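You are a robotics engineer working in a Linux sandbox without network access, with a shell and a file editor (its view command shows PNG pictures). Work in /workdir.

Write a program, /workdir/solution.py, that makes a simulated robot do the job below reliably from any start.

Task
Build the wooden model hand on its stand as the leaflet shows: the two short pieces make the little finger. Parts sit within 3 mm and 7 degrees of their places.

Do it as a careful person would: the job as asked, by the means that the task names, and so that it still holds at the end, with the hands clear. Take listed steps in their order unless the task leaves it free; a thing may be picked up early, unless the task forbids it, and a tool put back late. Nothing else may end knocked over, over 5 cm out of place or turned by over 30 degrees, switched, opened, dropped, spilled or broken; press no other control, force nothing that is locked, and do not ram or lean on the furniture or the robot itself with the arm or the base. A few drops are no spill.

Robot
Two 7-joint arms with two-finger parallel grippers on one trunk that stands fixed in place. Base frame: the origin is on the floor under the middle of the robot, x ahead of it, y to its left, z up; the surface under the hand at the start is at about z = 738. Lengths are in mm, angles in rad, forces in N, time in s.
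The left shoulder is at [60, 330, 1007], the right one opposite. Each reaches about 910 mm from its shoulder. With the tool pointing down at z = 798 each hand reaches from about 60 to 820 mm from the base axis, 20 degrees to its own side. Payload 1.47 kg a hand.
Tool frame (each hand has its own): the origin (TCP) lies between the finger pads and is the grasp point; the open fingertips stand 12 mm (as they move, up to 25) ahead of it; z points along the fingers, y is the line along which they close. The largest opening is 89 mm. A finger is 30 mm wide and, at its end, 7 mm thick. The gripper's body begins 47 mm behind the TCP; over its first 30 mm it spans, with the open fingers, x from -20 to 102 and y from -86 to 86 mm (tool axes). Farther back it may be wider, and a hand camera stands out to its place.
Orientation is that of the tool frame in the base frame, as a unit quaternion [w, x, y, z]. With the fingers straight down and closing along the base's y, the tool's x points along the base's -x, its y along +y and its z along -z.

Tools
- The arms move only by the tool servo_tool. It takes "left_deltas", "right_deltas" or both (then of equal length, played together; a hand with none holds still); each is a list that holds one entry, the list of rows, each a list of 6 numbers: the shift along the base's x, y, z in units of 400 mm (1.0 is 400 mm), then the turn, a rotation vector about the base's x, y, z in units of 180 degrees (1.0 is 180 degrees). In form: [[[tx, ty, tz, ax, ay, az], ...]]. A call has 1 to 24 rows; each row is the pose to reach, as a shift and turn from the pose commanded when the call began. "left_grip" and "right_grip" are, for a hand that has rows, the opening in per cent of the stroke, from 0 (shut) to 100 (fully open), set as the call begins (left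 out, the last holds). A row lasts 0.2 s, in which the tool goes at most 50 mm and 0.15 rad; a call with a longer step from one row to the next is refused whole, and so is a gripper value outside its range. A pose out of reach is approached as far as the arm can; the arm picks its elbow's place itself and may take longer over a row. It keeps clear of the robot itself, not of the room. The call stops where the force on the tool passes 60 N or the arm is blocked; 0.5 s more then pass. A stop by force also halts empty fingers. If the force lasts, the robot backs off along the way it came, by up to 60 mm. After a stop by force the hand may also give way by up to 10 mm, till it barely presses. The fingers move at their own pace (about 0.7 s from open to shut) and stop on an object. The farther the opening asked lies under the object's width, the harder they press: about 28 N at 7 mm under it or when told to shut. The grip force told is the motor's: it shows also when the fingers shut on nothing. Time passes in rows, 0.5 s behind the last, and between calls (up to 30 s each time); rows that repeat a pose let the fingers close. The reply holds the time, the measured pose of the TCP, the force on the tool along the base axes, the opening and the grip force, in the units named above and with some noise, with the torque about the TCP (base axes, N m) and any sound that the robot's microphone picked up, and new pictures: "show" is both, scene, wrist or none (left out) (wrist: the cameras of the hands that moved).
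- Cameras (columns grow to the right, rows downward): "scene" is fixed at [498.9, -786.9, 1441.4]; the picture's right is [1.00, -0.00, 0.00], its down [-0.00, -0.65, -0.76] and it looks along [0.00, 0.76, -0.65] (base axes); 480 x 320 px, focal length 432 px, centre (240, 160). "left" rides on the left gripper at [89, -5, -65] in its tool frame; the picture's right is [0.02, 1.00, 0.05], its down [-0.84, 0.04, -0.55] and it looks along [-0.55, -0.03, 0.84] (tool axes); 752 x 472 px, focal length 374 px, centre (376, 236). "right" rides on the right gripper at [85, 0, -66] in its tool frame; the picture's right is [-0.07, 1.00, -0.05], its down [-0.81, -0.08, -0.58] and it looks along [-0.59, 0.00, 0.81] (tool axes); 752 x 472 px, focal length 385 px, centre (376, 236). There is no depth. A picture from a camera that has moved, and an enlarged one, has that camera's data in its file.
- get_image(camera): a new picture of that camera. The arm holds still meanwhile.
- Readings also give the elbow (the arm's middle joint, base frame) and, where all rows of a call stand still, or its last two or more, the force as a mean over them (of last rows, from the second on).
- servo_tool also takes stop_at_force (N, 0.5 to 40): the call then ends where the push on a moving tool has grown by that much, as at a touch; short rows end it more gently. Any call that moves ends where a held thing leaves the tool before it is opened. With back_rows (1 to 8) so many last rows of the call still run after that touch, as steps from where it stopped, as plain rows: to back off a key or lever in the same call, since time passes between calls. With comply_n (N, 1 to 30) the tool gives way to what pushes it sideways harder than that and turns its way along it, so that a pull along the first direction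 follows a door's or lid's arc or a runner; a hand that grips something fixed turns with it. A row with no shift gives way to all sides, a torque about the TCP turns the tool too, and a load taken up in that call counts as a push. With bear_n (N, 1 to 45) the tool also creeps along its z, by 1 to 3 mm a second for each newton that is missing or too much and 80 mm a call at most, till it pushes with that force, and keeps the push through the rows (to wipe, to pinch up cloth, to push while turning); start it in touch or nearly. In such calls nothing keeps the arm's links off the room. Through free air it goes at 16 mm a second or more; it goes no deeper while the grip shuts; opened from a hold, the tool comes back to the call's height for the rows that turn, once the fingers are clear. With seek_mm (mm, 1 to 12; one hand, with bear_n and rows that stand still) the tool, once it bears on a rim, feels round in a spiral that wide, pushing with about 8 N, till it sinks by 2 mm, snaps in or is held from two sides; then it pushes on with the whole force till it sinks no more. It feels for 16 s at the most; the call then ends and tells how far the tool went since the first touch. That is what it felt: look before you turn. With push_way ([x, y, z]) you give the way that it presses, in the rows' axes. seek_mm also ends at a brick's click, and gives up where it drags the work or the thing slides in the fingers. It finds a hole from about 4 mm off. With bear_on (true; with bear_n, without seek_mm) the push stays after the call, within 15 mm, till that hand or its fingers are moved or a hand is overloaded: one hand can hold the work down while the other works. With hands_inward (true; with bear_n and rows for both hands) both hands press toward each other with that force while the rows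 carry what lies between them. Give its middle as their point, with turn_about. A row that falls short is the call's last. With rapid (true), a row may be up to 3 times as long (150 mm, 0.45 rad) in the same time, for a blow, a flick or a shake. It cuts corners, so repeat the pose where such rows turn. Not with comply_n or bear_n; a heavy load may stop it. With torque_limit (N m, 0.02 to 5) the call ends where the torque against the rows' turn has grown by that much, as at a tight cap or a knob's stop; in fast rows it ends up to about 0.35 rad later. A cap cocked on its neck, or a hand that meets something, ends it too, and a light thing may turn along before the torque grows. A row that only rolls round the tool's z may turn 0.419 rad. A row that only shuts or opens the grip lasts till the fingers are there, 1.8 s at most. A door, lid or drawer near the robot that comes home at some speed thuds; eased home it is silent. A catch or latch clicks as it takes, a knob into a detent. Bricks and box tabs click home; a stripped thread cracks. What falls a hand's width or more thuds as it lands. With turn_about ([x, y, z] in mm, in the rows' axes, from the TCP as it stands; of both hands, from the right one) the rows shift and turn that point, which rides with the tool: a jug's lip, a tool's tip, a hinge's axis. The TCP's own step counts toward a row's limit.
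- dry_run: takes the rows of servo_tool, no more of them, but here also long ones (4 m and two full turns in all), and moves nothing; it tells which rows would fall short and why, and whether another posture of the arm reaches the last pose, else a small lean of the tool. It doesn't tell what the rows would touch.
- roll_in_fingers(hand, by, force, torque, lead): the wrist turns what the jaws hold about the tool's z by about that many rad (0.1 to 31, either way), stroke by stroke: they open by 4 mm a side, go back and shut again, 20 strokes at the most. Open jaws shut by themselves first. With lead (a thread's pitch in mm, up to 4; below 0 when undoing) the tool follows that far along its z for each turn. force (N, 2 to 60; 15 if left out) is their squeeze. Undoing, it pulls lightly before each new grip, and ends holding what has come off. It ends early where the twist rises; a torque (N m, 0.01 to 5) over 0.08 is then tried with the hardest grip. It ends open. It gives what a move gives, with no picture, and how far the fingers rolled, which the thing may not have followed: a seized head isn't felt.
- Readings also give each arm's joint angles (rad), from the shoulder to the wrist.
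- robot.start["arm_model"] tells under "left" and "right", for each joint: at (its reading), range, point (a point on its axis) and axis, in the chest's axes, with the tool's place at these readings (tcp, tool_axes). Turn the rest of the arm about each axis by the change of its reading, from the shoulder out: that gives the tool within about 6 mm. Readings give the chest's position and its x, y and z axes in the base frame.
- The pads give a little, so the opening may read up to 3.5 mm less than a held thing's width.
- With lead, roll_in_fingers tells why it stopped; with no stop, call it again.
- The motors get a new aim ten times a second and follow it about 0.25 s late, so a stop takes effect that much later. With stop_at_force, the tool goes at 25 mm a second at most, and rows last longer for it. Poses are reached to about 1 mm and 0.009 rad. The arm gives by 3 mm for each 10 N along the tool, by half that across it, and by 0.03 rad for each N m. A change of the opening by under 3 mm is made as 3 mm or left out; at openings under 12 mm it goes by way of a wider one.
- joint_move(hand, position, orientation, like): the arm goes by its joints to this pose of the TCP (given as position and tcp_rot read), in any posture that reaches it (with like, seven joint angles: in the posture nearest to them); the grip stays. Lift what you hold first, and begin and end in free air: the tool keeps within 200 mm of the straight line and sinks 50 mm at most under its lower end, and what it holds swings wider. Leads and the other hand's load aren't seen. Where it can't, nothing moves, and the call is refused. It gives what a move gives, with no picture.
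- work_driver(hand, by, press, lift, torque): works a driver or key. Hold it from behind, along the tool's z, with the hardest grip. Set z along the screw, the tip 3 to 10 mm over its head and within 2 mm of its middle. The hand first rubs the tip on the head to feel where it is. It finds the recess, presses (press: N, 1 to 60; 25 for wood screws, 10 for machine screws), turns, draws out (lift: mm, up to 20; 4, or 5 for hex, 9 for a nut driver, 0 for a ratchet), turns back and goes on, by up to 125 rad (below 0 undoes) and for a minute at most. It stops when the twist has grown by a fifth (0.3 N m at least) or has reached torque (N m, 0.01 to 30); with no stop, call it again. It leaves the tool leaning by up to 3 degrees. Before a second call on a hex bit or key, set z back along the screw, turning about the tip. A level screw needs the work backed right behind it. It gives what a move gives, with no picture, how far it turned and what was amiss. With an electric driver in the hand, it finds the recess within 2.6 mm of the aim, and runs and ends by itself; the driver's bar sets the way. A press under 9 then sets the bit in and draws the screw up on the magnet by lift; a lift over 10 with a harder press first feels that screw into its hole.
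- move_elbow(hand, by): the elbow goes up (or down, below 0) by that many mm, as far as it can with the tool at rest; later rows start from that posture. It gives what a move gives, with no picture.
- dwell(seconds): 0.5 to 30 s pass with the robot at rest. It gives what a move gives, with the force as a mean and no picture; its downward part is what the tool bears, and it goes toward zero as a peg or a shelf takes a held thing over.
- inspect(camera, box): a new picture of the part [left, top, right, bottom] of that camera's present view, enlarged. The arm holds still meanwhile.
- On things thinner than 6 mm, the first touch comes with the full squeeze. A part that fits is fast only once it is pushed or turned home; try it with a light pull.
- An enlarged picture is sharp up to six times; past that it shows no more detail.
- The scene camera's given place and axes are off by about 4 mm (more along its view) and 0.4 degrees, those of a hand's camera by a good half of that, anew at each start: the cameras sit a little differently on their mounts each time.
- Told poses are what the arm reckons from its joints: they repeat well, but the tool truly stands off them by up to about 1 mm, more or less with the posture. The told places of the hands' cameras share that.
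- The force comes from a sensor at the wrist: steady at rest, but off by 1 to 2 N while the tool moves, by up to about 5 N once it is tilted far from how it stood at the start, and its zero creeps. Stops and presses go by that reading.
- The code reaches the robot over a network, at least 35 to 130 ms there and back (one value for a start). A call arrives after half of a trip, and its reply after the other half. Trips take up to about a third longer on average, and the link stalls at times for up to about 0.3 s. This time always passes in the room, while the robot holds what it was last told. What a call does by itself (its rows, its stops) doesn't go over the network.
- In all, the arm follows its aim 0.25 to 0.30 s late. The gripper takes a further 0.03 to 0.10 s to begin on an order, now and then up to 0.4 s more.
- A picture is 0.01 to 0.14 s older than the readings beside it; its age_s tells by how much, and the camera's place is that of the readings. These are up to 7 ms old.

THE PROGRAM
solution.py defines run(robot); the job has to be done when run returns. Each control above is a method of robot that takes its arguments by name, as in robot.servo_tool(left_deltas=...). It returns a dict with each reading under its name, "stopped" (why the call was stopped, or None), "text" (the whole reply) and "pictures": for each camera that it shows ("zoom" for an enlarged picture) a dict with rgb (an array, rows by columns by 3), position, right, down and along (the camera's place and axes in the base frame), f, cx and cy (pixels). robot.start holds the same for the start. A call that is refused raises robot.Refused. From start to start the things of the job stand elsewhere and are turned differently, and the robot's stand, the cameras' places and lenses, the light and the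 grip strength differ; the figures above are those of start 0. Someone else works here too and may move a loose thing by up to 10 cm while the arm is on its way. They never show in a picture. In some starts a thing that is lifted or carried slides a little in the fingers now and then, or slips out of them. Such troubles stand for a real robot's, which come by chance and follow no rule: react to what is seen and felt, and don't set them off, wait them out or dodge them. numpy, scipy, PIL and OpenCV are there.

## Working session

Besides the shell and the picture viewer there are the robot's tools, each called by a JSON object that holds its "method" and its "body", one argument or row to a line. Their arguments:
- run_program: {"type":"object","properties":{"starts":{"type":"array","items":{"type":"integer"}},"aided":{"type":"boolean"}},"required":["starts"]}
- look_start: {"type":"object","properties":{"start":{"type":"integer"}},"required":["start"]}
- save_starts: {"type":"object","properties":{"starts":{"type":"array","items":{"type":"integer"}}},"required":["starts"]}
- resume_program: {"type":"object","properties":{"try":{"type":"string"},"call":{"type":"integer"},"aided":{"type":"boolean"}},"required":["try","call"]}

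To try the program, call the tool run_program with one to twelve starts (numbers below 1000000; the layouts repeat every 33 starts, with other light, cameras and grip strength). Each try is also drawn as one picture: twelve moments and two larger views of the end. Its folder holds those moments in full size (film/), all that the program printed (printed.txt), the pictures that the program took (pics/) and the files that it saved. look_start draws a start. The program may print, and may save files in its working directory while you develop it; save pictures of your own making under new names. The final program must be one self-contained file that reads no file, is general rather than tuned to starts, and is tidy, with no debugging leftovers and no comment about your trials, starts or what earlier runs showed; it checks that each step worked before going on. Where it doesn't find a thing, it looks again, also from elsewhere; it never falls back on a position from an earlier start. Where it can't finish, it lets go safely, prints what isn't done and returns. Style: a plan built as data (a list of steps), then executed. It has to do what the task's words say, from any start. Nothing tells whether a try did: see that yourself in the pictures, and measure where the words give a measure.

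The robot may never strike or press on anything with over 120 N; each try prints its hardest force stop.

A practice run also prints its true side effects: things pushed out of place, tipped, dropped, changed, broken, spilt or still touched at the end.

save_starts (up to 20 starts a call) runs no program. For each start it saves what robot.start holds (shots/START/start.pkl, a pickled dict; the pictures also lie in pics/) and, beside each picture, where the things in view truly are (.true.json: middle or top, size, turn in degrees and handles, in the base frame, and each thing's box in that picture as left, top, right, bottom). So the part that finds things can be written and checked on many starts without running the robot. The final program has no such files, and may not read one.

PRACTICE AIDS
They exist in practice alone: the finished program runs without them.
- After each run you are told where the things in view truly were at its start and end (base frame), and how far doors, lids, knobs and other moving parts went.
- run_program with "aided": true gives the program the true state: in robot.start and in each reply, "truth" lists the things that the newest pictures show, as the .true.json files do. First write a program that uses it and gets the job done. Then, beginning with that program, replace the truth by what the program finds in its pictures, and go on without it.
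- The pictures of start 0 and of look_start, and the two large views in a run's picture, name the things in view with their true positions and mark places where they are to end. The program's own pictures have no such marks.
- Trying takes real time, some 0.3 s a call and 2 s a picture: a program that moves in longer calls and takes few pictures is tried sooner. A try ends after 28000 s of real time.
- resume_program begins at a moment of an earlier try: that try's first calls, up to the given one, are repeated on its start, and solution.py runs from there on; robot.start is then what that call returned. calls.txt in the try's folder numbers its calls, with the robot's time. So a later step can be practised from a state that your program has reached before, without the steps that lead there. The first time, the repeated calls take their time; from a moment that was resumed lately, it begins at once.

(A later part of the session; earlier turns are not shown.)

```bash
cd /workdir && cat src/e_survey.py src/g_bench.py
```

```text
# --------------------------------------------- finding what is on the table

WOOD, MAT, PALE, DARK = range(4)
TABLE_GUESS = 740.0
CELL = 4.0
GRID_LOW = np.array([180.0, -600.0])
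GRID_SIZE = (220, 350)
FARTHEST = 950.0
BOARD_HEIGHT = 12.0
LEAFLET_LEAN = np.radians(28)
LEAFLET_DEPTH = 195.0


def homography(view, z):
    """The mapping from the cells of a level plane to the view's pixels."""
    plane = np.array([[0, CELL, GRID_LOW[0]], [CELL, 0, GRID_LOW[1]], [0, 0, z], [0, 0, 1]])
    lens = np.array([[view.f, 0, view.middle[0]], [0, view.f, view.middle[1]], [0, 0, 1]])
    return lens @ inverse(view.pose)[:3] @ plane


def summed(views, images, z):
    """The sum of the views' images, laid on the cells of a level plane."""
    flags = cv2.INTER_LINEAR | cv2.WARP_INVERSE_MAP
    return sum(cv2.warpPerspective(image, homography(view, z), GRID_SIZE[::-1], flags=flags)
               for view, image in zip(views, images))


def shares(views, stuffs, z):
    """For each cell of a level plane, the share of the views that show each stuff there."""
    counts = summed(views, stuffs, z)
    seen = counts.sum(2, keepdims=True)
    return counts / np.maximum(seen, 1) * (seen > 2.5)


def table_height(views, guess):
    """The height at which the views agree best on where the mat shows."""
    stuffs = [view.stuffs() for view in views]
    heights = guess + np.arange(-36, 37, 2.0)
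    mats = [shares(views, stuffs, z)[..., MAT] for z in heights]
    return heights[np.argmax([np.sum(np.square(np.gradient(mat))) for mat in mats])]


def places_of(cells):
    return GRID_LOW + CELL * np.asarray(cells)


def cells_at(image, places):
    return ndimage.map_coordinates(image, ((places - GRID_LOW) / CELL).T, order=0)


Leaflet = namedtuple("Leaflet", "middle back right half")
Guess = namedtuple("Guess", "likeness kind poses")


def longest_edge(points, ways):
    """The longest straight run among border points that face the same way."""
    line = max(((np.abs((points - p) @ w) < 6) & (ways @ w > 0.95) for p, w in zip(points, ways)), key=np.sum)
    edge, back = points[line], unit(ways[line].mean(0))
    along = np.linalg.svd(edge - edge.mean(0), full_matrices=False)[2][0]
    back = unit(back - (back @ along) * along)
    right = back[::-1] * [1, -1]
    stations = np.sort((edge - edge.mean(0)) @ right)
    run = max(np.split(stations, np.flatnonzero(np.diff(stations) > 130) + 1), key=len)
    return Leaflet(edge.mean(0) + right * (run[0] + run[-1]) / 2, back, right, np.ptp(run) / 2 + 15)


def peaks(image, blur, count):
    """The places of an image's highest peaks."""
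    image = ndimage.gaussian_filter(image, blur / CELL)
    tops = np.argwhere((image == ndimage.maximum_filter(image, 5)) & (image > 0.02 * image.max()))
    return places_of(tops[np.argsort(-image[tuple(tops.T)])[:count]])


def spins(count):
    return [turn(2 * np.pi * k / count * Z) for k in range(count)]


def freedom(part):
    """How far a part that rests on the table may shift and turn, in its own axes; it may lie aslant."""
    vertical = np.abs(part.pose[2, :3]) > 0.7
    return np.r_[np.where(vertical, 1.0, 20), np.where(vertical, 0.5, 1e-4 if part.upright else 0.04)]


def lying_poses(kind, scale, count):
    """The poses of a part that lies on the origin, pointing so many ways."""
    tilt, sides = (0.03, (1,)) if kind in PIECES else (0.1, (1, -1))
    return [spin @ shift(0.94 * RADIUS[kind] * scale * Z) @ turn(side * (np.pi / 2 + tilt) * X)
            @ shift(-HEIGHT[kind] * scale / 2 * Z) for spin in spins(count) for side in sides]


def merit(part):
    return part.merit


class Survey:
    """What a set of whole pictures from several sides shows on the table."""

    def __init__(self, views, table):
        self.views, self.table = views, table
        self.optics = views[0].optics
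        stuffs = [view.stuffs() for view in views]
        self.ground = shares(views, stuffs, table)
        self.raised = shares(views, stuffs, table + BOARD_HEIGHT)
        self.plain = self.raised[..., PALE] + self.raised[..., DARK]
        mat = ndimage.binary_opening(self.ground[..., MAT] > 0.4, iterations=2)
        top = np.zeros(GRID_SIZE, np.uint8)
        if mat.any():
            cv2.fillConvexPoly(top, cv2.convexHull(np.int32(np.argwhere(mat)[:, ::-1])), 1)
        self.inland = ndimage.binary_erosion(top, iterations=8)
        self.leaflets = self.find_leaflets()
        self.top = ndimage.binary_dilation(top, iterations=7) & ~self.under_leaflets()
        self.top[int((FARTHEST - GRID_LOW[0]) / CELL):] = False
        self.boards = ndimage.binary_opening((self.plain > 0.6) & (self.raised[..., MAT] < 0.15), iterations=2)
        self.wood = self.carve(stuffs, ndimage.binary_erosion(top))
        self.parts = []

    def carve(self, stuffs, mat):
        """How likely each cell above the table is to hold wood: no view may show anything else there.

        The table's rim and the floor are wooden too, so near them it should also show in front of the mat.
        What glares in front of the bare mat may be wood.
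        """
        bare = mat & ~ndimage.binary_dilation(ndimage.binary_erosion(self.boards, iterations=5), iterations=9)
        votes = []
        for view, stuff in zip(self.views, stuffs):
            on_mat, on_bare = (cv2.warpPerspective(np.float32(mask), homography(view, self.table), view.hidden.shape[::-1])
                               for mask in (mat, bare))
            other = (1.6 * stuff[..., MAT] + 0.8 * (stuff[..., PALE] + stuff[..., DARK])) * (1 - view.glare * on_bare)
            votes.append(np.dstack([cv2.erode(other, None), stuff[..., WOOD] * on_mat, stuff.sum(2)]))
        layers = (cv2.split(summed(self.views, votes, self.table + height)) for height in np.arange(0, 245, CELL))
        return np.dstack([np.exp(-against) * np.minimum(0.3 + 0.5 * proof + self.inland, 1) * (seen > 2.5)
                          for against, proof, seen in layers])

    def find_leaflets(self):
        """The lower edges of the kit's leaflet and of one that stands to its right."""
        mat = self.ground[..., MAT]
        pale = ndimage.gaussian_filter(self.ground[..., PALE] - mat, 1.0)
        slope = np.dstack(np.gradient(pale))
        border = (np.linalg.norm(slope, axis=2) > 0.15) & (np.abs(pale) < 0.4)
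        points, ways = places_of(np.argwhere(border)), unit(slope[border])
        likely = np.sum(ways * unit(points), 1) > 0.25
        likely &= (cells_at(mat, points - 10 * ways) > 0.6) & (cells_at(pale, points + 10 * ways) > 0.4)
        for depth in (60, 100, 135):
            likely &= cells_at(mat, points + depth * ways) < 0.5
        leaflets = []
        while len(leaflets) < 2 and likely.sum() > 20:
            leaflet = longest_edge(points[likely], ways[likely])
            if leaflet.half < 45:
                break
            leaflets.append(leaflet)
            likely &= (ways @ leaflet.back > 0.8) & ((points - leaflet.middle) @ leaflet.right > leaflet.half)
        return leaflets

    def under_leaflets(self):
        places = places_of(np.dstack(np.indices(GRID_SIZE)))
        under = np.zeros(GRID_SIZE, bool)
        for middle, back, right, half in self.leaflets:
            under |= ((places - middle) @ back > 0) & (np.abs((places - middle) @ right) < half)
        return under

    def wood_at(self, points):
        cells = (points - np.r_[GRID_LOW, self.table]) / CELL
        return ndimage.map_coordinates(self.wood, np.moveaxis(cells, -1, 0), order=0)

    def likeness(self, kind, poses):
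        """How much more wood there is inside the part than around it, at each pose."""
        inside, around = (
            self.wood_at(probes[kind] * self.optics.scale @ poses[:, :3, :3].transpose(0, 2, 1)
                         + poses[:, None, :3, 3]).mean(1) for probes in (INSIDE, AROUND))
        return inside - around

    def guess(self, kind, place, levels, rests):
        """The likeliest of some ways in which a part may rest near a place."""
        upright_piece = kind in PIECES and len(rests) == 1
        offsets = lattice([-2, -2], [2, 2], 1) * (2.5 if upright_piece else 6)
        spots = [shift([*place + offset, self.table + level]) for offset in offsets for level in levels]
        poses = (np.array(spots)[:, None] @ np.array(rests)).reshape(-1, 4, 4)
        likeness = self.likeness(kind, poses)
        pose = poses[likeness.argmax()]
        if upright_piece:
            return Guess(likeness.max(), kind, [shift([*pose[:2, 3], self.table + level]) for level in levels])
        reverse = nudged(pose, 0 * Z, np.pi * Z, Part(kind, pose).middle(self.optics.scale))
        return Guess(likeness.max(), kind, [pose, reverse])

    def guesses(self, kinds, place, levels):
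        """What may stand or lie near a place."""
        for kind in sorted(set(kinds)):
            lying = np.array_split(lying_poses(kind, self.optics.scale, 24), 8)[:4 * (kind != "stand")]
            for rests in (spins(1 if kind in PIECES else 24), *lying):
                yield self.guess(kind, place, levels, rests)

    def levels_at(self, place):
        """The heights above the table on which a piece may rest: its own, and that of the board."""
        row, column = np.int32((place - GRID_LOW) / CELL)
        below = self.plain[max(row - 4, 0):row + 5, max(column - 4, 0):column + 5]
        return [0, BOARD_HEIGHT * self.optics.scale][:1 + (below.mean() > 0.25)]

    def match(self, kind, poses, views=None, built=()):
        """The part at that one of the poses which fits the pictures best."""
        tries = [Part(kind, pose, built) for pose in poses]
        near = [part for part in self.parts if distance(part.pose, poses[0]) < 160]
        for part in tries:
            fit([part], views or self.views, freedom(part), (8, 6, 4, 3, 2, 1.5) if views else (7, 5, 3, 2, 2), near)
            part.merit = part.support + 0.5 * self.likeness(kind, part.pose[None])[0]
        return max(tries, key=merit)

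    def accept(self, part):
        """Notes a part as found and takes its wood out of the search."""
        self.parts.append(part)
        skin = carry(part.pose, SKIN[part.kind] * self.optics.scale)
        cells = np.round((skin - np.r_[GRID_LOW, self.table]) / CELL).astype(int)
        low = np.maximum(cells.min(0) - 4, 0)
        block = self.wood[tuple(slice(a, b) for a, b in zip(low, cells.max(0) + 5))]
        mask = np.zeros(block.shape, bool)
        mask[tuple(np.clip(cells - low, 0, np.array(block.shape) - 1).T)] = True
        block[ndimage.binary_fill_holes(ndimage.binary_dilation(mask))] = 0

    def confirmed(self, part):
        """The part fitted once more, provided that it fits well."""
        part = self.match(part.kind, [part.pose], built=part.built)
        if part.support < SEEN or part.merit < 0.55:
            raise Setback(f"the {part.kind} is not in sight")
        return part

    def likeliest(self, kind, column):
        """The best match for the stand or the palm among the bulks in a map of wood."""
        places = peaks((column - ndimage.gaussian_filter(column, 40 / CELL)) * self.top, 12, 12)
        guesses = sorted((guess for place in places for guess in self.guesses([kind], place, [0])),
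                         key=lambda guess: -guess.likeness - 0.15 * guess.poses[0][2, 2])
        poses = [pose for guess in guesses[:7] if guess.likeness > 0.1 for pose in guess.poses]
        if not poses:
            raise Setback(f"the {kind} is not in sight")
        return self.match(kind, poses)

    def likeliest_stand(self):
        """The best match where wood stands in the middle of a plain ring."""
        ring = np.abs(np.hypot(*np.indices((25, 25)) - 12) * CELL - 40) < 6
        ringed = ndimage.percentile_filter(self.plain, 30, footprint=ring)
        return self.likeliest("stand", self.wood[..., 2:16].mean(2) * ringed)

    def find_palm(self):
        """The loose palm. Lying, it is nearly round, so then it is tried in every direction."""
        palm = self.likeliest("palm", self.wood[..., 2:16].mean(2))
        if not palm.upright:
            centre = INSIDE["palm"].mean(0) * self.optics.scale
            guesses = (self.guess("palm", (carry(palm.pose, centre) - carry(rest, centre))[:2], [0], [rest])
                       for rest in lying_poses("palm", self.optics.scale, 24))
            palm = self.match("palm", [guess.poses[0] for guess in guesses])
        return self.confirmed(palm)

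    def find_hand(self, stand, built):
        """The palm on the stand, with these pieces built onto it, or None if the stand is bare."""
        wrist = stand.seat(PLAN[0], self.optics.scale)
        if self.wood_at(carry(wrist, lattice([-4, -4, 30], [4, 4, 58], 4))).mean() < 0.4:
            return None
        inside = Part("palm", np.eye(4), built).points(INSIDE, self.optics.scale)
        poses = sorted((wrist @ spin for spin in spins(48)), key=lambda pose: -self.wood_at(carry(pose, inside)).mean())
        return self.confirmed(self.match("palm", poses[:6], built=built))

    def find_pieces(self, wanted, near_views, former, mistakes):
        """Accepts as many of the wanted pieces as can be made out; doubtful ones are seen from close by.

        A piece counts for more where the former survey had it, and for less where a mistake was made.
        """
        scale, wanted, found = self.optics.scale, list(wanted), []

        def overlap(a, b):
            return np.linalg.norm((a.middle(scale) - b.middle(scale))[:2]) < 13

        def rated(part):
            part.merit += 0.25 * any(part.kind == old.kind and distance(part.pose, old.pose) < 4 for old in former)
            part.merit -= 0.1 * sum(overlap(part, old) * (1 + (part.kind == old.kind)) for old in mistakes)
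            return part

        def readings(place, share, least, views=None):
            guesses = list(self.guesses(wanted, place, self.levels_at(place)))
            enough = max([least] + [share * guess.likeness for guess in guesses])
            return [rated(self.match(kind, poses, views)) for likeness, kind, poses in guesses if likeness > enough]

        def take(parts):
            for part in sorted(parts, key=merit, reverse=True):
                if part.kind in wanted and not any(overlap(part, other) for other in found):
                    self.accept(part)
                    wanted.remove(part.kind)
                    found.append(part)

        column = self.wood[..., 2:12].mean(2) + self.wood[..., 2:4].mean(2) / 2
        places = peaks((column - ndimage.grey_opening(column, 9)) * self.top, 4, 36)
        tries = [rated(self.match(old.kind, [old.pose])) for old in former if old.kind in wanted]
        tries += [part for place in places for part in readings(place, 0.8, 0.5)]
        take(part for part in tries if part.merit > 1.15)
        places = [place for place in places if all(np.linalg.norm(part.middle(scale)[:2] - place) > 13 for part in found)]
        tries += [part for place in places for part in readings(place, 0.5, 0.05)]
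< truncated lines 294-355 >
...eaflets()
        space = np.minimum(ndimage.distance_transform_edt(bare) * CELL, 80)
        places = places_of(np.dstack(np.indices(GRID_SIZE)))
        worth = np.where(space > 40, space - 0.2 * np.linalg.norm(places - [480, 0], axis=2), -np.inf)
        spots = []
        while len(spots) < 7 and np.isfinite(worth.max()):
            spots.append(places.reshape(-1, 2)[worth.argmax()])
            worth[np.linalg.norm(places - spots[-1], axis=2) < 90] = -np.inf
        return [np.r_[spot, self.table] for spot in spots]


# ----------------------------------------------- looking and moving about

EYE_HEIGHT = 1200.0
MAST = padded(np.linspace([-30, 0, 700], [-30, 0, 1700], 25), 60)

# Where the cameras go to look over the table and what they aim at, from its middle.
TOUR = [((-270, 260), (-190, 200)), ((-130, 200), (-30, 110)), ((110, 170), (120, 90)), ((150, 0), (150, 0)),
        ((-150, 0), (-40, 0)), ((-290, 60), (-240, 50)), ((-270, -150), (-190, -110)),
        ((-130, -200), (-20, -110)), ((130, -200), (130, -110))]
TOUR_SHIFTS = [(0, 0), (40, -90), (-40, 90), (70, 30), (-60, -50)]


class Bench:
    """Both arms, the cameras, and what is known of the things on the table."""

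    def __init__(self, robot):
        self.link = Link(robot)
        self.arms = {name: Arm(self.link, name) for name in ("left", "right")}
        self.lenses = robot.start["pictures"]
        self.optics = Optics()
        for camera, picture in self.lenses.items():
            self.optics.balance(camera, picture["rgb"])
        backdrop = Survey(3 * list(itertools.starmap(self.view, self.lenses.items())), TABLE_GUESS).backdrop()
        self.fixtures = np.vstack([MAST, backdrop[backdrop[:, 2] > TABLE_GUESS + 150]])
        self.table = EYE_HEIGHT - 160
        self.clutter = np.zeros((0, 4))
        self.stand = self.hand = self.inland = None
        self.loose, self.spots, self.mistakes, self.alarms = [], [], [], []
        self.shifts = itertools.cycle(TOUR_SHIFTS)
        eye, along = camera_pose(self.lenses["scene"])[:3, [3, 2]].T
        self.middle = (eye + along * (860 - eye[2]) / along[2])[:2] + [40, 0]
        self.parks = {}
        self.cameras = list(self.arms)

    @property
    def scale(self):
        return self.optics.scale

    @property
    def base(self):
        """What the next part goes onto."""
        return self.hand or self.stand

    def other(self, arm):
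        return next(other for other in self.arms.values() if other is not arm)

    def parts(self):
        return [part for part in (self.stand, self.hand, *self.loose) if part]

    def view(self, camera, picture, point=None):
        """The picture as a view, in which the arms hide what they stand in front of."""
        view = View(picture, camera, self.optics)
        depth = np.inf if point is None else view.project(point)[1]
        for arm in self.arms.values():
            beyond = np.zeros_like(view.hidden)
            for hull, margin in arm.hulls():
                if view.project(hull)[1].min() - margin < depth + 10:
                    far = margin < 5 and arm.beyond_grip(hull, view.pose[:3, 3])
                    view.paint(beyond if far else view.hidden, hull, margin)
            held = view.cover(arm.held.solids(self.scale) if arm.held else [], 4)
            view.hidden |= beyond | held if point is None else beyond & ~held
        return view

    def picture(self, camera):
        picture = self.link.call("get_image", camera=camera)["pictures"][camera]
        self.optics.balance(camera, picture["rgb"])
        return self.view(camera, picture)

    def close_up(self, camera, point, radius):
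        """An enlarged view of what lies around a point, in a list that is empty if it is out of sight."""
        lens, arm = self.lenses[camera], self.arms.get(camera)
        local = carry(inverse(arm.pose @ arm.mount if arm else camera_pose(lens)), point)
        size = np.array(lens["rgb"].shape[1::-1])
        pixel = [lens["cx"], lens["cy"]] + lens["f"] * local[:2] / local[2]
        if local[2] < 40 or np.any(pixel < 0) or np.any(pixel > size):
            return []
        half = size / 2 * np.clip(2 * radius * lens["f"] / local[2] / size[1], 1 / 6, 0.95)
        pixel = np.clip(pixel, half, size - half)
        box = [round(v) for v in (*pixel - half, *pixel + half)]
        return [self.view(camera, self.link.call("inspect", camera=camera, box=box)["pictures"]["zoom"], point)]

    def close_ups(self, point, radius, arm=None):
        """Enlarged views from all cameras; places count as the camera of this arm sees them."""
        views = [view for camera in self.cameras for view in self.close_up(camera, point, radius)]
        for view in views:
            view.doubt = 0.2 if arm and view.camera == arm.name else 1.5
        return views

    def room(self, arm, without=None, others=None, clouds=()):
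        """What the arm must keep clear of; the other arm counts as parked, or in these postures."""
        other = self.other(arm)
        clouds = [self.clutter, self.fixtures, padded(other.shoulder + np.outer(range(0, 300, 50), -Z), 80), *clouds]
        clouds += [padded(part.points(SKIN, self.scale), 0) for part in self.parts() if part is not without]
        for joints in others or [self.parks.get(other, other.joints)]:
            hand = carry(other.frames(joints)[0], [[0, 0, 20], [0, 0, -50], [0, 0, -130], [85, 0, -90]])
            clouds += [padded(other.skeleton(joints), 80), padded(hand, 80)]
        return Room(self.table, clouds)

    def travel(self, arm, joints):
        """Brings the arm to a posture on a free way; a posture that it cannot get to is shunned for a while."""
        move, rotvec = between(arm.pose, arm.frames(joints)[0])
        if np.linalg.norm(move) < 3 and np.linalg.norm(rotvec) < 0.03:
            return
        room = self.room(arm, others=[self.other(arm).joints])
        route = first(room.route(arm, joints, arm.held and self.scale * BOX[arm.held.kind], least) for least in (15, 6))
        arm.shunned.append(joints)
        if not route:
            raise Setback(f"the {arm.name} arm has no free way")
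        for posture in route:
            arm.swing(posture)
        arm.shunned.pop()

    def retire(self, arm):
        """Parks the arm; if the other one bars its way, that one is parked first."""
        try:
            self.travel(arm, self.parks[arm])
        except Setback:
            for each in (self.other(arm), arm):
                self.travel(each, self.parks[each])

    def visit(self, arm, joints):
        """Travels with one arm while the other one watches from its parking place."""
        self.retire(self.other(arm))
        self.travel(arm, joints)

    def visited(self, arm, tools):
        """Visits one of these poses, if it can; tells if the arm got there."""
        for joints in itertools.islice(self.room(arm).postures(arm, tools), 2):
            with contextlib.suppress(Setback):
                self.visit(arm, joints)
                return True
        return False

    def park(self):
        for arm in self.parks:
            self.retire(arm)

    def aim_parks(self, target):
        """Parks the hands at the sides, looking at the target, clear of it and of the scene camera's view."""
        beam = padded(np.linspace(self.lenses["scene"]["position"], target + 60 * Z, 40), 70)
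        above = padded(np.linspace(target, target + 500 * Z, 11), 170)
        for arm in self.arms.values():
            tools = [tool for x, y in ((430, 470), (340, 470), (400, 380), (580, 440), (360, 300))
                     for tool in arm.lookouts(np.array([x, 30 + y * arm.side, EYE_HEIGHT]), target)]
            options = (joints for clouds in ([above, beam], [above], [])
                       for joints in self.room(arm, clouds=clouds).postures(arm, tools))
            self.parks[arm] = next(options, self.parks.get(arm, arm.joints))

    def watch(self, arm, point, others=None):
        """Sends an idle arm to look at a point from across the palm or the grip; tells if it got there."""
        holder = self.other(arm)
        y = (holder.pose if holder.held else self.base.pose)[:3, 1]
        x = np.cross(y, Z)
        y = y * np.sign(y @ (arm.shoulder - point))
        tools = (arm.aimed(point + length * unit(side * y + skew * x + rise * Z), point, roll)
                 for skew in (0, 0.5, -0.5, 1, -1) for side in (1, -1) for rise in (0.5, 0.9)
                 for length in (280, 360) for roll in (0, 1.2, -1.2, 2.4, -2.4))
        for joints in itertools.islice(self.room(arm, others=others).postures(arm, tools), 3):
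            with contextlib.suppress(Setback):
                self.travel(arm, joints)
                return True
        return False

    def tour(self):
        """Whole pictures of the table from many sides; each tour goes by other places."""
        middle = np.clip(self.middle, [520, -200], [620, 330])
        if not self.stand:
            for arm in self.arms.values():
                arm.slide(nudged(arm.pose, max(0, EYE_HEIGHT - 95 - arm.pose[2, 3]) * Z), 40)
                arm.set_opening(14)
            self.aim_parks(np.r_[middle, TABLE_GUESS])
        middle = middle + next(self.shifts)
        self.park()
        views = [self.picture(name) for name in self.arms]
        for eye, target in sorted(TOUR, key=lambda stop: middle[1] + stop[0][1] <= 0):
            arm = self.arms["left" if middle[1] + eye[1] > 0 else "right"]
            if self.visited(arm, arm.lookouts(np.r_[middle + eye, EYE_HEIGHT], np.r_[middle + target, TABLE_GUESS])):
                views.append(self.picture(arm.name))
        return views

    def near_views(self, arm, point):
        """Views of a place from close by, with the hand turned three ways."""
        outward = turn(heading(point - arm.shoulder) * Z)
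        views = []
        for yaw, pitches in ((1.3, (0, 0.4, 0.8)), (0, (1.2, 1.4)), (-1.3, (0, 0.4, 0.8))):
            if self.visited(arm, (shift(point) @ outward @ turn(-pitch * Y) @ turn(yaw * Z) @ turn(np.pi * X)
                                  @ shift(-carry(arm.mount, length * (Z - 0.12 * Y)))
                                  for length in (230, 300, 400) for pitch in pitches)):
                views += self.close_up(arm.name, point, 70)
        return views

    def examine(self, point):
        """Near views of a place, by the nearest free hand."""
        arm = min(self.arms.values(), key=lambda arm: (bool(arm.held), np.linalg.norm(point - arm.shoulder)))
        return self.near_views(arm, point) + self.close_up(self.other(arm).name, point, 70)

    def calibrate(self, views):
        """Measures the table's height, the kit's size and the cameras' seats on the stand."""
        stand = Survey(views, table_height(views, TABLE_GUESS)).likeliest_stand()
        spread, unknown = [20, 20, 6, 1e-4, 1e-4, 0.5], ("scale", "left", "right")
        fit([stand], views, spread, (7, 6, 5, 4, 3, 3, 2, 2), calibrate=unknown)
        self.table = stand.pose[2, 3]
        self.clutter = Survey(views, self.table).clutter()
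        middle = stand.middle(self.scale)
        self.aim_parks(middle)
        views = views + [view for arm in self.arms.values() for view in self.near_views(arm, middle)]
        fit([stand], views, spread, (5, 4, 3, 2, 2, 1.5, 1.5), calibrate=unknown)
        if stand.support < 0.45 or abs(self.scale - 1) > 0.15:
            self.optics.reset()
            raise Setback("the stand could not be measured")
        self.stand = stand

    def calibrate_scene(self):
        """Takes the fixed camera into use if its true direction can be found from the parts."""
        self.cameras = list(self.arms)
        views = self.close_up("scene", self.stand.middle(self.scale), 130)
        parts = [part.copy() for part in self.parts()[:2]]
        for tilt in sorted(lattice([-2, -2], [2, 2], 1) * 0.008, key=np.linalg.norm) if views else ():
            self.optics.trim["scene"] = np.r_[0, 0, 0, tilt, 0]
            fit(parts, views, FIXED, (12, 9, 7, 5, 3, 2, 1.5), calibrate=["scene"])
            if max(part.support for part in parts) > 0.55:
                self.cameras.append("scene")
                return
        self.optics.trim["scene"] = np.zeros(6)

    def find_tenon(self):
        """Turns the stand's pose to where its tenon fits the close-ups best."""
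        views = self.close_ups(carry(self.stand.pose, 45 * Z), 45)
        tries = [Part("stand", self.stand.pose @ spin) for spin in spins(16)[:8]]
        for part in tries:
            fit([part], views, UPRIGHT, (3, 2, 1.5, 1), self.loose)
        self.stand = max(tries, key=lambda part: part.support)

    def find_stand(self):
        """Looks over the table and finds the stand and what is built on it; returns the survey."""
        views = self.tour()
        if not self.stand:
            self.calibrate(views)
        survey = Survey(views, self.table)
        self.stand = survey.confirmed(survey.likeliest_stand())
        self.hand = survey.find_hand(self.stand, self.base.built)
        if self.hand:
            self.stand.pose = self.hand.pose @ shift(-self.scale * SEATS["wrist"][:3, 3])
            survey.accept(self.hand)
        survey.accept(self.stand)
        self.aim_parks(self.stand.middle(self.scale))
        self.park()
        return survey

    def find_loose(self, survey, wanted):
        """Finds the wanted parts on the table, and all else that is in the way."""
        former, self.loose = self.loose, []
        if "palm" in wanted:
            self.loose.append(survey.find_palm())
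            survey.accept(self.loose[0])
        self.clutter = survey.clutter()
        pieces = [kind for kind in wanted if kind in PIECES]
        self.loose += survey.find_pieces(pieces, self.examine, former, self.mistakes)
        self.clutter, self.spots, self.inland = survey.clutter(), survey.free_spots(), survey.inland
        self.park()
        self.calibrate_scene()
        if not self.hand:
            self.find_tenon()

    def gone(self, part, views):
        """Whether these views show no wood at the part's place, and close-ups no outline of it."""
        shown = (view.wood_shown(part.points(INSIDE, self.scale)) for view in views)
        if max((votes[votes != 0].mean() for votes in shown if np.mean(votes != 0) > 0.6), default=1) > -0.2:
            return False
        part = part.copy()
        fit([part], self.close_ups(*part.sphere(self.scale)), STEADY, (2.5, 1.5, 1))
        return part.support < SEEN

    def check_unmoved(self):
        """Makes sure that the parts are still in their places; a place that was checked in a survey since is left out."""
        views = [self.picture(name) for name in self.arms]
        for part in self.parts():
            if all(distance(part.pose, pose) > 4 for pose in self.alarms) and self.gone(part, views):
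                self.alarms.append(part.pose)
                raise Setback(f"the {part.kind} is no longer where it was")
```

```bash
cd /workdir && sed -n 288,365p src/e_survey.py; cat src/f_planning.py
```

```text
        places = peaks((column - ndimage.grey_opening(column, 9)) * self.top, 4, 36)
        tries = [rated(self.match(old.kind, [old.pose])) for old in former if old.kind in wanted]
        tries += [part for place in places for part in readings(place, 0.8, 0.5)]
        take(part for part in tries if part.merit > 1.15)
        places = [place for place in places if all(np.linalg.norm(part.middle(scale)[:2] - place) > 13 for part in found)]
        tries += [part for place in places for part in readings(place, 0.5, 0.05)]
        visited, limit = [], len(wanted) + 3
        for part in sorted(tries, key=lambda part: -part.merit - part.support - part.evidence / 150):
            if wanted and len(visited) < limit and not any(overlap(part, other) for other in found + visited):
                visited.append(part)
                views = near_views(part.middle(scale))
                seen = [self.match(part.kind, [part.pose], views), *readings(part.middle(scale)[:2], 0.4, 0.05, views)]
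                take(part for part in seen if part.support > SURE)
        mistakes += [part for part in visited if not any(overlap(part, other) for other in found)]
        return found

    def space_around(self, parts):
        """How far each cell of the table lies from the nearest of these parts."""
        free = np.ones(GRID_SIZE, bool)
        free[0, 0] = False
        for part in parts:
            cells = np.int32((part.points(SKIN, self.optics.scale)[:, :2] - GRID_LOW) / CELL + 0.5)
            free[tuple(np.clip(cells, 0, np.array(GRID_SIZE) - 1).T)] = False
        return ndimage.distance_transform_edt(free) * CELL

    def board_pegs(self):
        """The cells in which a peg may stand on a board: there, the pictures have a dark spot."""
        spots = [cv2.morphologyEx(np.log(view.light + 20), cv2.MORPH_BLACKHAT, np.ones((11, 11))) > 0.15
                 for view in self.views]
        votes = [np.float32((spot - 0.25) * (view.hidden == 0)) for view, spot in zip(self.views, spots)]
        pegs = summed(self.views, votes, self.table + 14.5) > 0
        pegs &= ndimage.binary_erosion(ndimage.binary_fill_holes(self.boards), iterations=3)
        return ndimage.binary_dilation(pegs & (self.space_around(part for part in self.parts if not part.upright) > 6))

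    def clutter(self):
        """Points, each with a radius, on all that is no part of the kit."""
        places = places_of(np.dstack(np.indices(GRID_SIZE)))
        open_top = self.inland & ~self.under_leaflets() & (self.space_around(self.parts) > 14)
        pegs = self.board_pegs()
        boards = (self.boards | pegs) & self.top
        heights = np.where(pegs, 17.5, 10.5) * self.optics.scale
        clouds = [padded(np.c_[places[boards], self.table + heights[boards]], 2.0)]
        wood = ndimage.maximum_filter(self.wood, (1, 1, 3))[..., 4:] > 0.45
        heights = CELL * (3 + np.cumprod(wood, 2).sum(2)) * open_top
        heights[heights > 80] += 40
        for height in np.arange(14, heights.max(), 6.0):
            clouds.append(padded(np.insert(places[heights > height], 2, self.table + height, 1), 4.0))
        return np.vstack([*clouds, self.backdrop()])

    def backdrop(self):
        """Points, each with a radius, on the leaflets and on the wall behind them."""
        clouds = [np.zeros((0, 4))]
        for middle, back, right, half in self.leaflets:
            up = np.arange(0, 286, 15.0)
            front, radius = up * np.tan(LEAFLET_LEAN) + 6, 13 + 0.05 * up
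            lines = [(share, front) for share in np.linspace(-1, 1, int(half / 7))]
            lines += itertools.product((-1, 1), np.linspace(front, LEAFLET_DEPTH, 14)[1:])
            for share, depth in lines:
                line = middle + np.outer(share * (half - radius), right) + np.outer(depth, back)
                clouds.append(padded(np.c_[line, self.table + up], radius))
        for middle, back, right, _ in self.leaflets[:1]:
            across, up = lattice([-800, 0], [800, 800], 60).T
            clouds.append(padded(np.c_[middle + np.outer(across, right) + 235 * back, self.table + up], 45.0))
        return np.vstack(clouds)

    def free_spots(self):
        """Places on the bare mat, the handiest first."""
        bare = (self.ground[..., MAT] > 0.5) & ~self.under_leaflets()
        space = np.minimum(ndimage.distance_transform_edt(bare) * CELL, 80)
        places = places_of(np.dstack(np.indices(GRID_SIZE)))
        worth = np.where(space > 40, space - 0.2 * np.linalg.norm(places - [480, 0], axis=2), -np.inf)
        spots = []
        while len(spots) < 7 and np.isfinite(worth.max()):
            spots.append(places.reshape(-1, 2)[worth.argmax()])
            worth[np.linalg.norm(places - spots[-1], axis=2) < 90] = -np.inf
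        return [np.r_[spot, self.table] for spot in spots]


# ------------------------------------------------ grips, reaches and routes

HAND_MARGINS = np.array([0, 0, 0, 0, 2, 2, 2, 2, 6, 6, 8, 8, 10, 10, 10])
ARM_RADIUS = 70.0
AMPLE = 16.0
SPARE = 11.0
BACK_OFF = 80.0
LIFT = 80.0
DIP = 5.5
LEVERS = np.array([600, 600, 450, 450, 280, 280, 110])

# A part leaves its place by "lift" mm along "up". Over the last "dip" mm the fingers feel their
# way down to it, as they may touch the table there.
Place = namedtuple("Place", "cost pose up lift dip", defaults=[LIFT, 0])
# A reach is the tool's pose at a place and three postures: those from which the loaded
# hand and the empty hand get there, and that at the place itself.
Reach = namedtuple("Reach", "cost place tool loaded empty there")
Move = namedtuple("Move", "cost part arm grip take give")


def padded(points, radius):
    return np.c_[points, np.full(len(points), radius)]


class Room:
    """What an arm has to keep clear of: the table, and points with a radius each."""

    def __init__(self, table, clouds):
        cloud = np.float32(np.vstack(clouds))
        self.table, self.points, self.radii = table, cloud[:, :3].T.copy(), cloud[:, 3].copy()
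        self.coarse = cloud[np.unique(np.int64(cloud[:, :3] // 12) @ [1, 1000, 1000000], return_index=True)[1]].T

    def gap(self, pose, groups):
        """The least distance, up to AMPLE, from groups of boxes with margins that ride on a pose."""
        lowest = min(np.min((boxes * pose[2, :3]).min(1).sum(1) - margins) for boxes, margins in groups)
        least = min(AMPLE, pose[2, 3] + lowest - self.table)
        if least < 0:
            return least
        local = np.float32(pose[:3, :3].T) @ (self.points - np.float32(pose[:3, 3:]))
        for boxes, margins in groups:
            low, high = np.float32(boxes).transpose(1, 0, 2)[..., None]
            outside = np.maximum(low.min(0) - local, local - high.max(0)).max(0)
            near = outside < self.radii + AMPLE + np.max(margins)
            over = np.maximum(low - local[:, near], local[:, near] - high)
            gaps = np.linalg.norm(np.maximum(over, 0), axis=1) + np.minimum(over.max(1), 0)
            least = min(least, np.min((gaps - self.radii[near]).min(1, initial=np.inf) - margins))
        return least

    def hand_gap(self, tool, opening):
        boxes = hand_boxes(opening)
        return self.gap(tool, [(boxes[:4], HAND_MARGINS[:4]), (boxes[4:], HAND_MARGINS[4:])])

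    def arm_gap(self, arm, joints):
        bones = np.float32(arm.skeleton(joints)[3:])
        gaps = np.linalg.norm(self.coarse[:3] - bones[..., None], axis=1) - self.coarse[3]
        return gaps.min(initial=bones[:, 2].min() - self.table) - ARM_RADIUS

    def postures(self, arm, tools):
        """The postures for those of the poses that are in reach and in free air."""
        for tool in tools:
            joints = arm.posture(tool) if self.hand_gap(tool, 40) >= AMPLE else None
            if joints is not None and self.arm_gap(arm, joints) >= AMPLE:
                yield joints

    def reach(self, arm, grip, place, least):
        """How the arm gets to a part at this place and away again with at least this gap, or None."""
        tool = place.pose @ grip.tool
        over = nudged(tool, place.dip * Z)
        backed = [over @ shift(-d * Z) for d in np.linspace(0, BACK_OFF, 4)]
        lifted = [nudged(over, d * place.up) for d in np.linspace(0, place.lift, int(place.lift / 30) + 2)]
        gap = AMPLE
        for poses, opening in ((backed, grip.width + SPARE), (lifted, grip.width - 1.2)):
            for pose in poses:
                gap = min(gap, self.hand_gap(pose, opening))
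                if gap < least:
                    return None
        postures = []
        for pose in (lifted[-1], backed[-1], tool):
            postures.append(arm.posture(pose))
            if postures[-1] is None or self.arm_gap(arm, postures[-1]) < 5:
                return None
        if np.ptp(postures, axis=0)[:6].max() > 0.8:
            return None
        return Reach(place.cost + arm.strain(tool) + max(0, 3 / gap - 0.4), place, tool, *postures)

    def best_reach(self, arm, grip, options, least, bound=np.inf):
        """The cheapest reach to one of the places that costs less than the bound, or None."""
        best, costs = None, rough_costs(arm, grip, options)
        for index in np.argsort(costs):
            if costs[index] >= bound:
                break
            reach = self.reach(arm, grip, options[index], max(least, 3 / (bound - costs[index] + 0.4)))
            if reach:
                best, bound = reach, reach.cost - 0.1
        return best

    def clearance(self, arm, joints, load):
        """The least gap of arm, hand and load, which is a box in the frame of the held part."""
        tool = arm.frames(joints)[0]
        gap = min(self.hand_gap(tool, arm.opening), self.arm_gap(arm, joints))
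        return min(gap, self.gap(tool @ inverse(arm.grip.tool), [(load, 0)])) if arm.held else gap

    def route(self, arm, goal, load, least):
        """Postures that lead to the goal by joint moves with at least this gap, or None."""
        start = arm.joints
        ends = [(end, self.clearance(arm, end, load)) for end in (start, goal)]
        stops = [start, goal]

        def clear(joints):
            needed = min(there - 1.5 + 0.08 * np.linalg.norm((joints - end) * LEVERS) for end, there in ends)
            return self.clearance(arm, joints, load) >= min(needed, least)

        @functools.lru_cache
        def free(a, b):
            way = np.linspace(stops[a], stops[b], int(np.linalg.norm((stops[b] - stops[a]) * LEVERS) / 20) + 3)
            tcp = np.array([arm.frames(joints)[0][:3, 3] for joints in np.linspace(way[0], way[-1], 7)])
            bulge = np.linalg.norm(tcp - np.linspace(tcp[0], tcp[-1], 7), axis=1).max()
            sunk = tcp[[0, -1], 2].min() - tcp[:, 2].min()
            return bulge < 170 and sunk < 35 and all(map(clear, np.random.default_rng(0).permutation(way)))

        if free(0, 1):
            return [goal]
        stops += filter(clear, (arm.withdrawn(joints, self.table + height, pull) for joints in np.linspace(start, goal, 4)
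                                for height in (120, 200, 290, 400) for pull in (0, 110, 220)))
        stops += filter(clear, arm.trail)
        spaced = np.array(stops) * LEVERS
        lengths = np.linalg.norm(spaced[:, None] - spaced, axis=2) + 150
        while True:
            path, before = [1], dijkstra(lengths, indices=0, return_predecessors=True)[1]
            if before[1] < 0:
                return None
            while path[0]:
                path.insert(0, before[path[0]])
            blocked = next((leg for leg in zip(path, path[1:]) if not free(*leg)), None)
            if not blocked:
                return [stops[index] for index in path[1:]]
            lengths[blocked] = lengths[blocked[::-1]] = np.inf


def pinches(width, low, high):
    """Grips on a stem along z that touch it between two heights."""
    tip = finger_reach(width)
    pad = lattice([-15, 0, -38], [15, 0, 0], 1) + tip * Z
    usual = itertools.product(np.radians([-20, 0, 20, 40, 60, 75, 90]), (9, 11.5, 15, 18.5, 22))
    awkward = itertools.product(np.radians([-110, -90, -75, -60, -40, 110, 120]), (9,))
    for pitch, overhang in (*usual, *awkward):
        tool = turn(-pitch * Y) @ turn(np.pi * X)
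        across, _, heights = carry(tool, pad).T
        contact = across.max() - overhang if pitch > -0.5 else across.min() + overhang
        line = np.abs(across - contact) < 0.6
        tool = shift([-contact, 0, low - heights[line].min()]) @ tool
        length = min(np.ptp(heights[line]), high - low)
        x, _, z = carry(inverse(tool), (low + length / 2) * Z)
        inset = min(15 - abs(x), tip - z + 4)
        beside = across[np.abs(heights - heights[line].min() - length / 2) < 0.6] - contact
        if length > 5:
            weakness = (max(0, 20 - length) / 9) ** 2 + (max(0, 13 - inset) / 7) ** 2
            yield Grip(0.5 * pitch ** 2 + weakness, tool, width, min(beside.max(), -beside.min()) < DIP)


def end_grips(length):
    """Grips that take a lying piece by its ends."""
    for tilt, offset, spin in itertools.product((0, 0.4, -0.4, 0.8, -0.8), (0, 11, -11), spins(2)):
        tool = (shift(length / 2 * Z) @ turn((tilt - np.pi / 2) * Z) @ turn(np.pi / 2 * X) @ spin
                @ shift([offset, 0, 7 - finger_reach(length)]))
        yield Grip(6 + tilt ** 2 + abs(offset) / 10, tool, length)


@functools.lru_cache
def grips_on(kind, scale):
    if kind in PIECES:
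        top = HEIGHT[kind] - (PEG_LENGTH if "joint" in kind else 2) - 1
        grips = [grip for share in (0.38, 0.27, 0.58)
                 for grip in pinches(*scale * np.array([2 * RADIUS[kind], share * HEIGHT[kind], top]))]
        return [*grips, *end_grips(scale * HEIGHT[kind])]
    grips = [grip._replace(tool=spin @ grip.tool)
             for grip in pinches(*scale * np.array([32, 37, 60])) for spin in spins(2)]
    for finger, dislike in (("middle", 3), ("thumb", 11)):
        foot = shift((scale - 1) * SEATS[finger][:3, 3]) @ SEATS[finger]
        grips += [grip._replace(cost=grip.cost + dislike, tool=foot @ spin @ grip.tool)
                  for grip in pinches(*scale * np.array([5.8, 2.5, 10.2])) for spin in spins(12)]
    itself = Room(-np.inf, [padded(scale * SKIN[kind], 0)])
    return [grip for grip in grips if itself.hand_gap(grip.tool, grip.width + SPARE) > 1.2]


def pushers(part, way, scale):
    """Ways to set the shut fingertips just behind a lying part, as grips of no width."""
    skin = part.points(SKIN, scale)
    fingers = lattice([-15, -6, -36], [15, 6, 0], 3) + finger_reach(0) * Z
    for lean, side, roll in itertools.product((0.15, 0.55, 0.95), spins(8), spins(4)):
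        tool = turn(heading(way) * Z) @ side @ turn((np.pi - lean) * Y) @ roll
        tips = carry(tool, fingers)
        tips = tips[tips[:, 2] < tips[:, 2].min() + 0.6 * np.ptp(skin[:, 2])]
        offset = skin.mean(0) - tips.mean(0)
        offset += (np.min(skin @ way) - np.max((tips + offset) @ way) - 6) * way
        offset[2] = skin[:, 2].min() + 5 - tips[:, 2].min()
        yield Grip(lean, inverse(part.pose) @ shift(offset) @ tool, 0)


def places(kind, pose):
    """The poses that a part cannot be told apart in."""
    axis = pose[:3, 2]
    if axis[2] > 0.7:
        return [Place(0, pose @ spin, axis) for spin in spins(24 if kind in PIECES else 1)]
    poses = [pose @ turn(heading(pose[2]) * Z) @ spin for spin in spins(2)] if kind in PIECES else [pose]
    return [Place(abs(lean), pose, unit(Z + lean * axis), dip=DIP) for pose in poses for lean in (0, 0.5, -0.5)]


def seatings(kind, seat):
    """The ways to seat a piece. The hand's camera sees most from the free side; far out, it has to come in low."""
    preference = 0.0 if kind == "thumb" else 0.4
    return [Place(cost + preference * (1 - spin[0, 0]), seat @ spin, seat[:3, 2], lift)
            for cost, lift in ((0, LIFT), (2, LIFT / 2)) for spin in spins(24)]


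def rough_costs(arm, grip, options):
    costs = [np.inf if grip.scant and place.dip else place.cost for place in options]
    return arm.strain(np.array([place.pose for place in options]) @ grip.tool) + costs


class Access:
    """How each hand, with each grip, gets to a part at one of some places; worked out as needed."""

    def __init__(self, rooms, part, grips, options, least):
        self.rooms, self.part, self.options, self.least = rooms, part, options, least
        self.holds = list(itertools.product(rooms, grips))
        self.costs = np.array([grip.cost / 2 + rough_costs(arm, grip, options).min() + 0.25 for arm, grip in self.holds])
        self.reaches = {}

    def work_out(self, index):
        arm, grip = self.holds[index]
        reach = self.reaches[index] = self.rooms[arm].best_reach(arm, grip, self.options, self.least)
        self.costs[index] = grip.cost / 2 + reach.cost if reach else np.inf

    def move_to(self, goal):
        """About the cheapest way for one hand to bring the part from here to the goal, or None."""
        while True:
            costs = self.costs + goal.costs
            index = costs.argmin()
            if np.isinf(costs[index]):
                return None
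            if index in self.reaches and index in goal.reaches:
                return Move(costs[index], self.part, *self.holds[index], self.reaches[index], goal.reaches[index])
            (goal if index in self.reaches else self).work_out(index)

    def possible(self):
        return bool(self.move_to(self))
```

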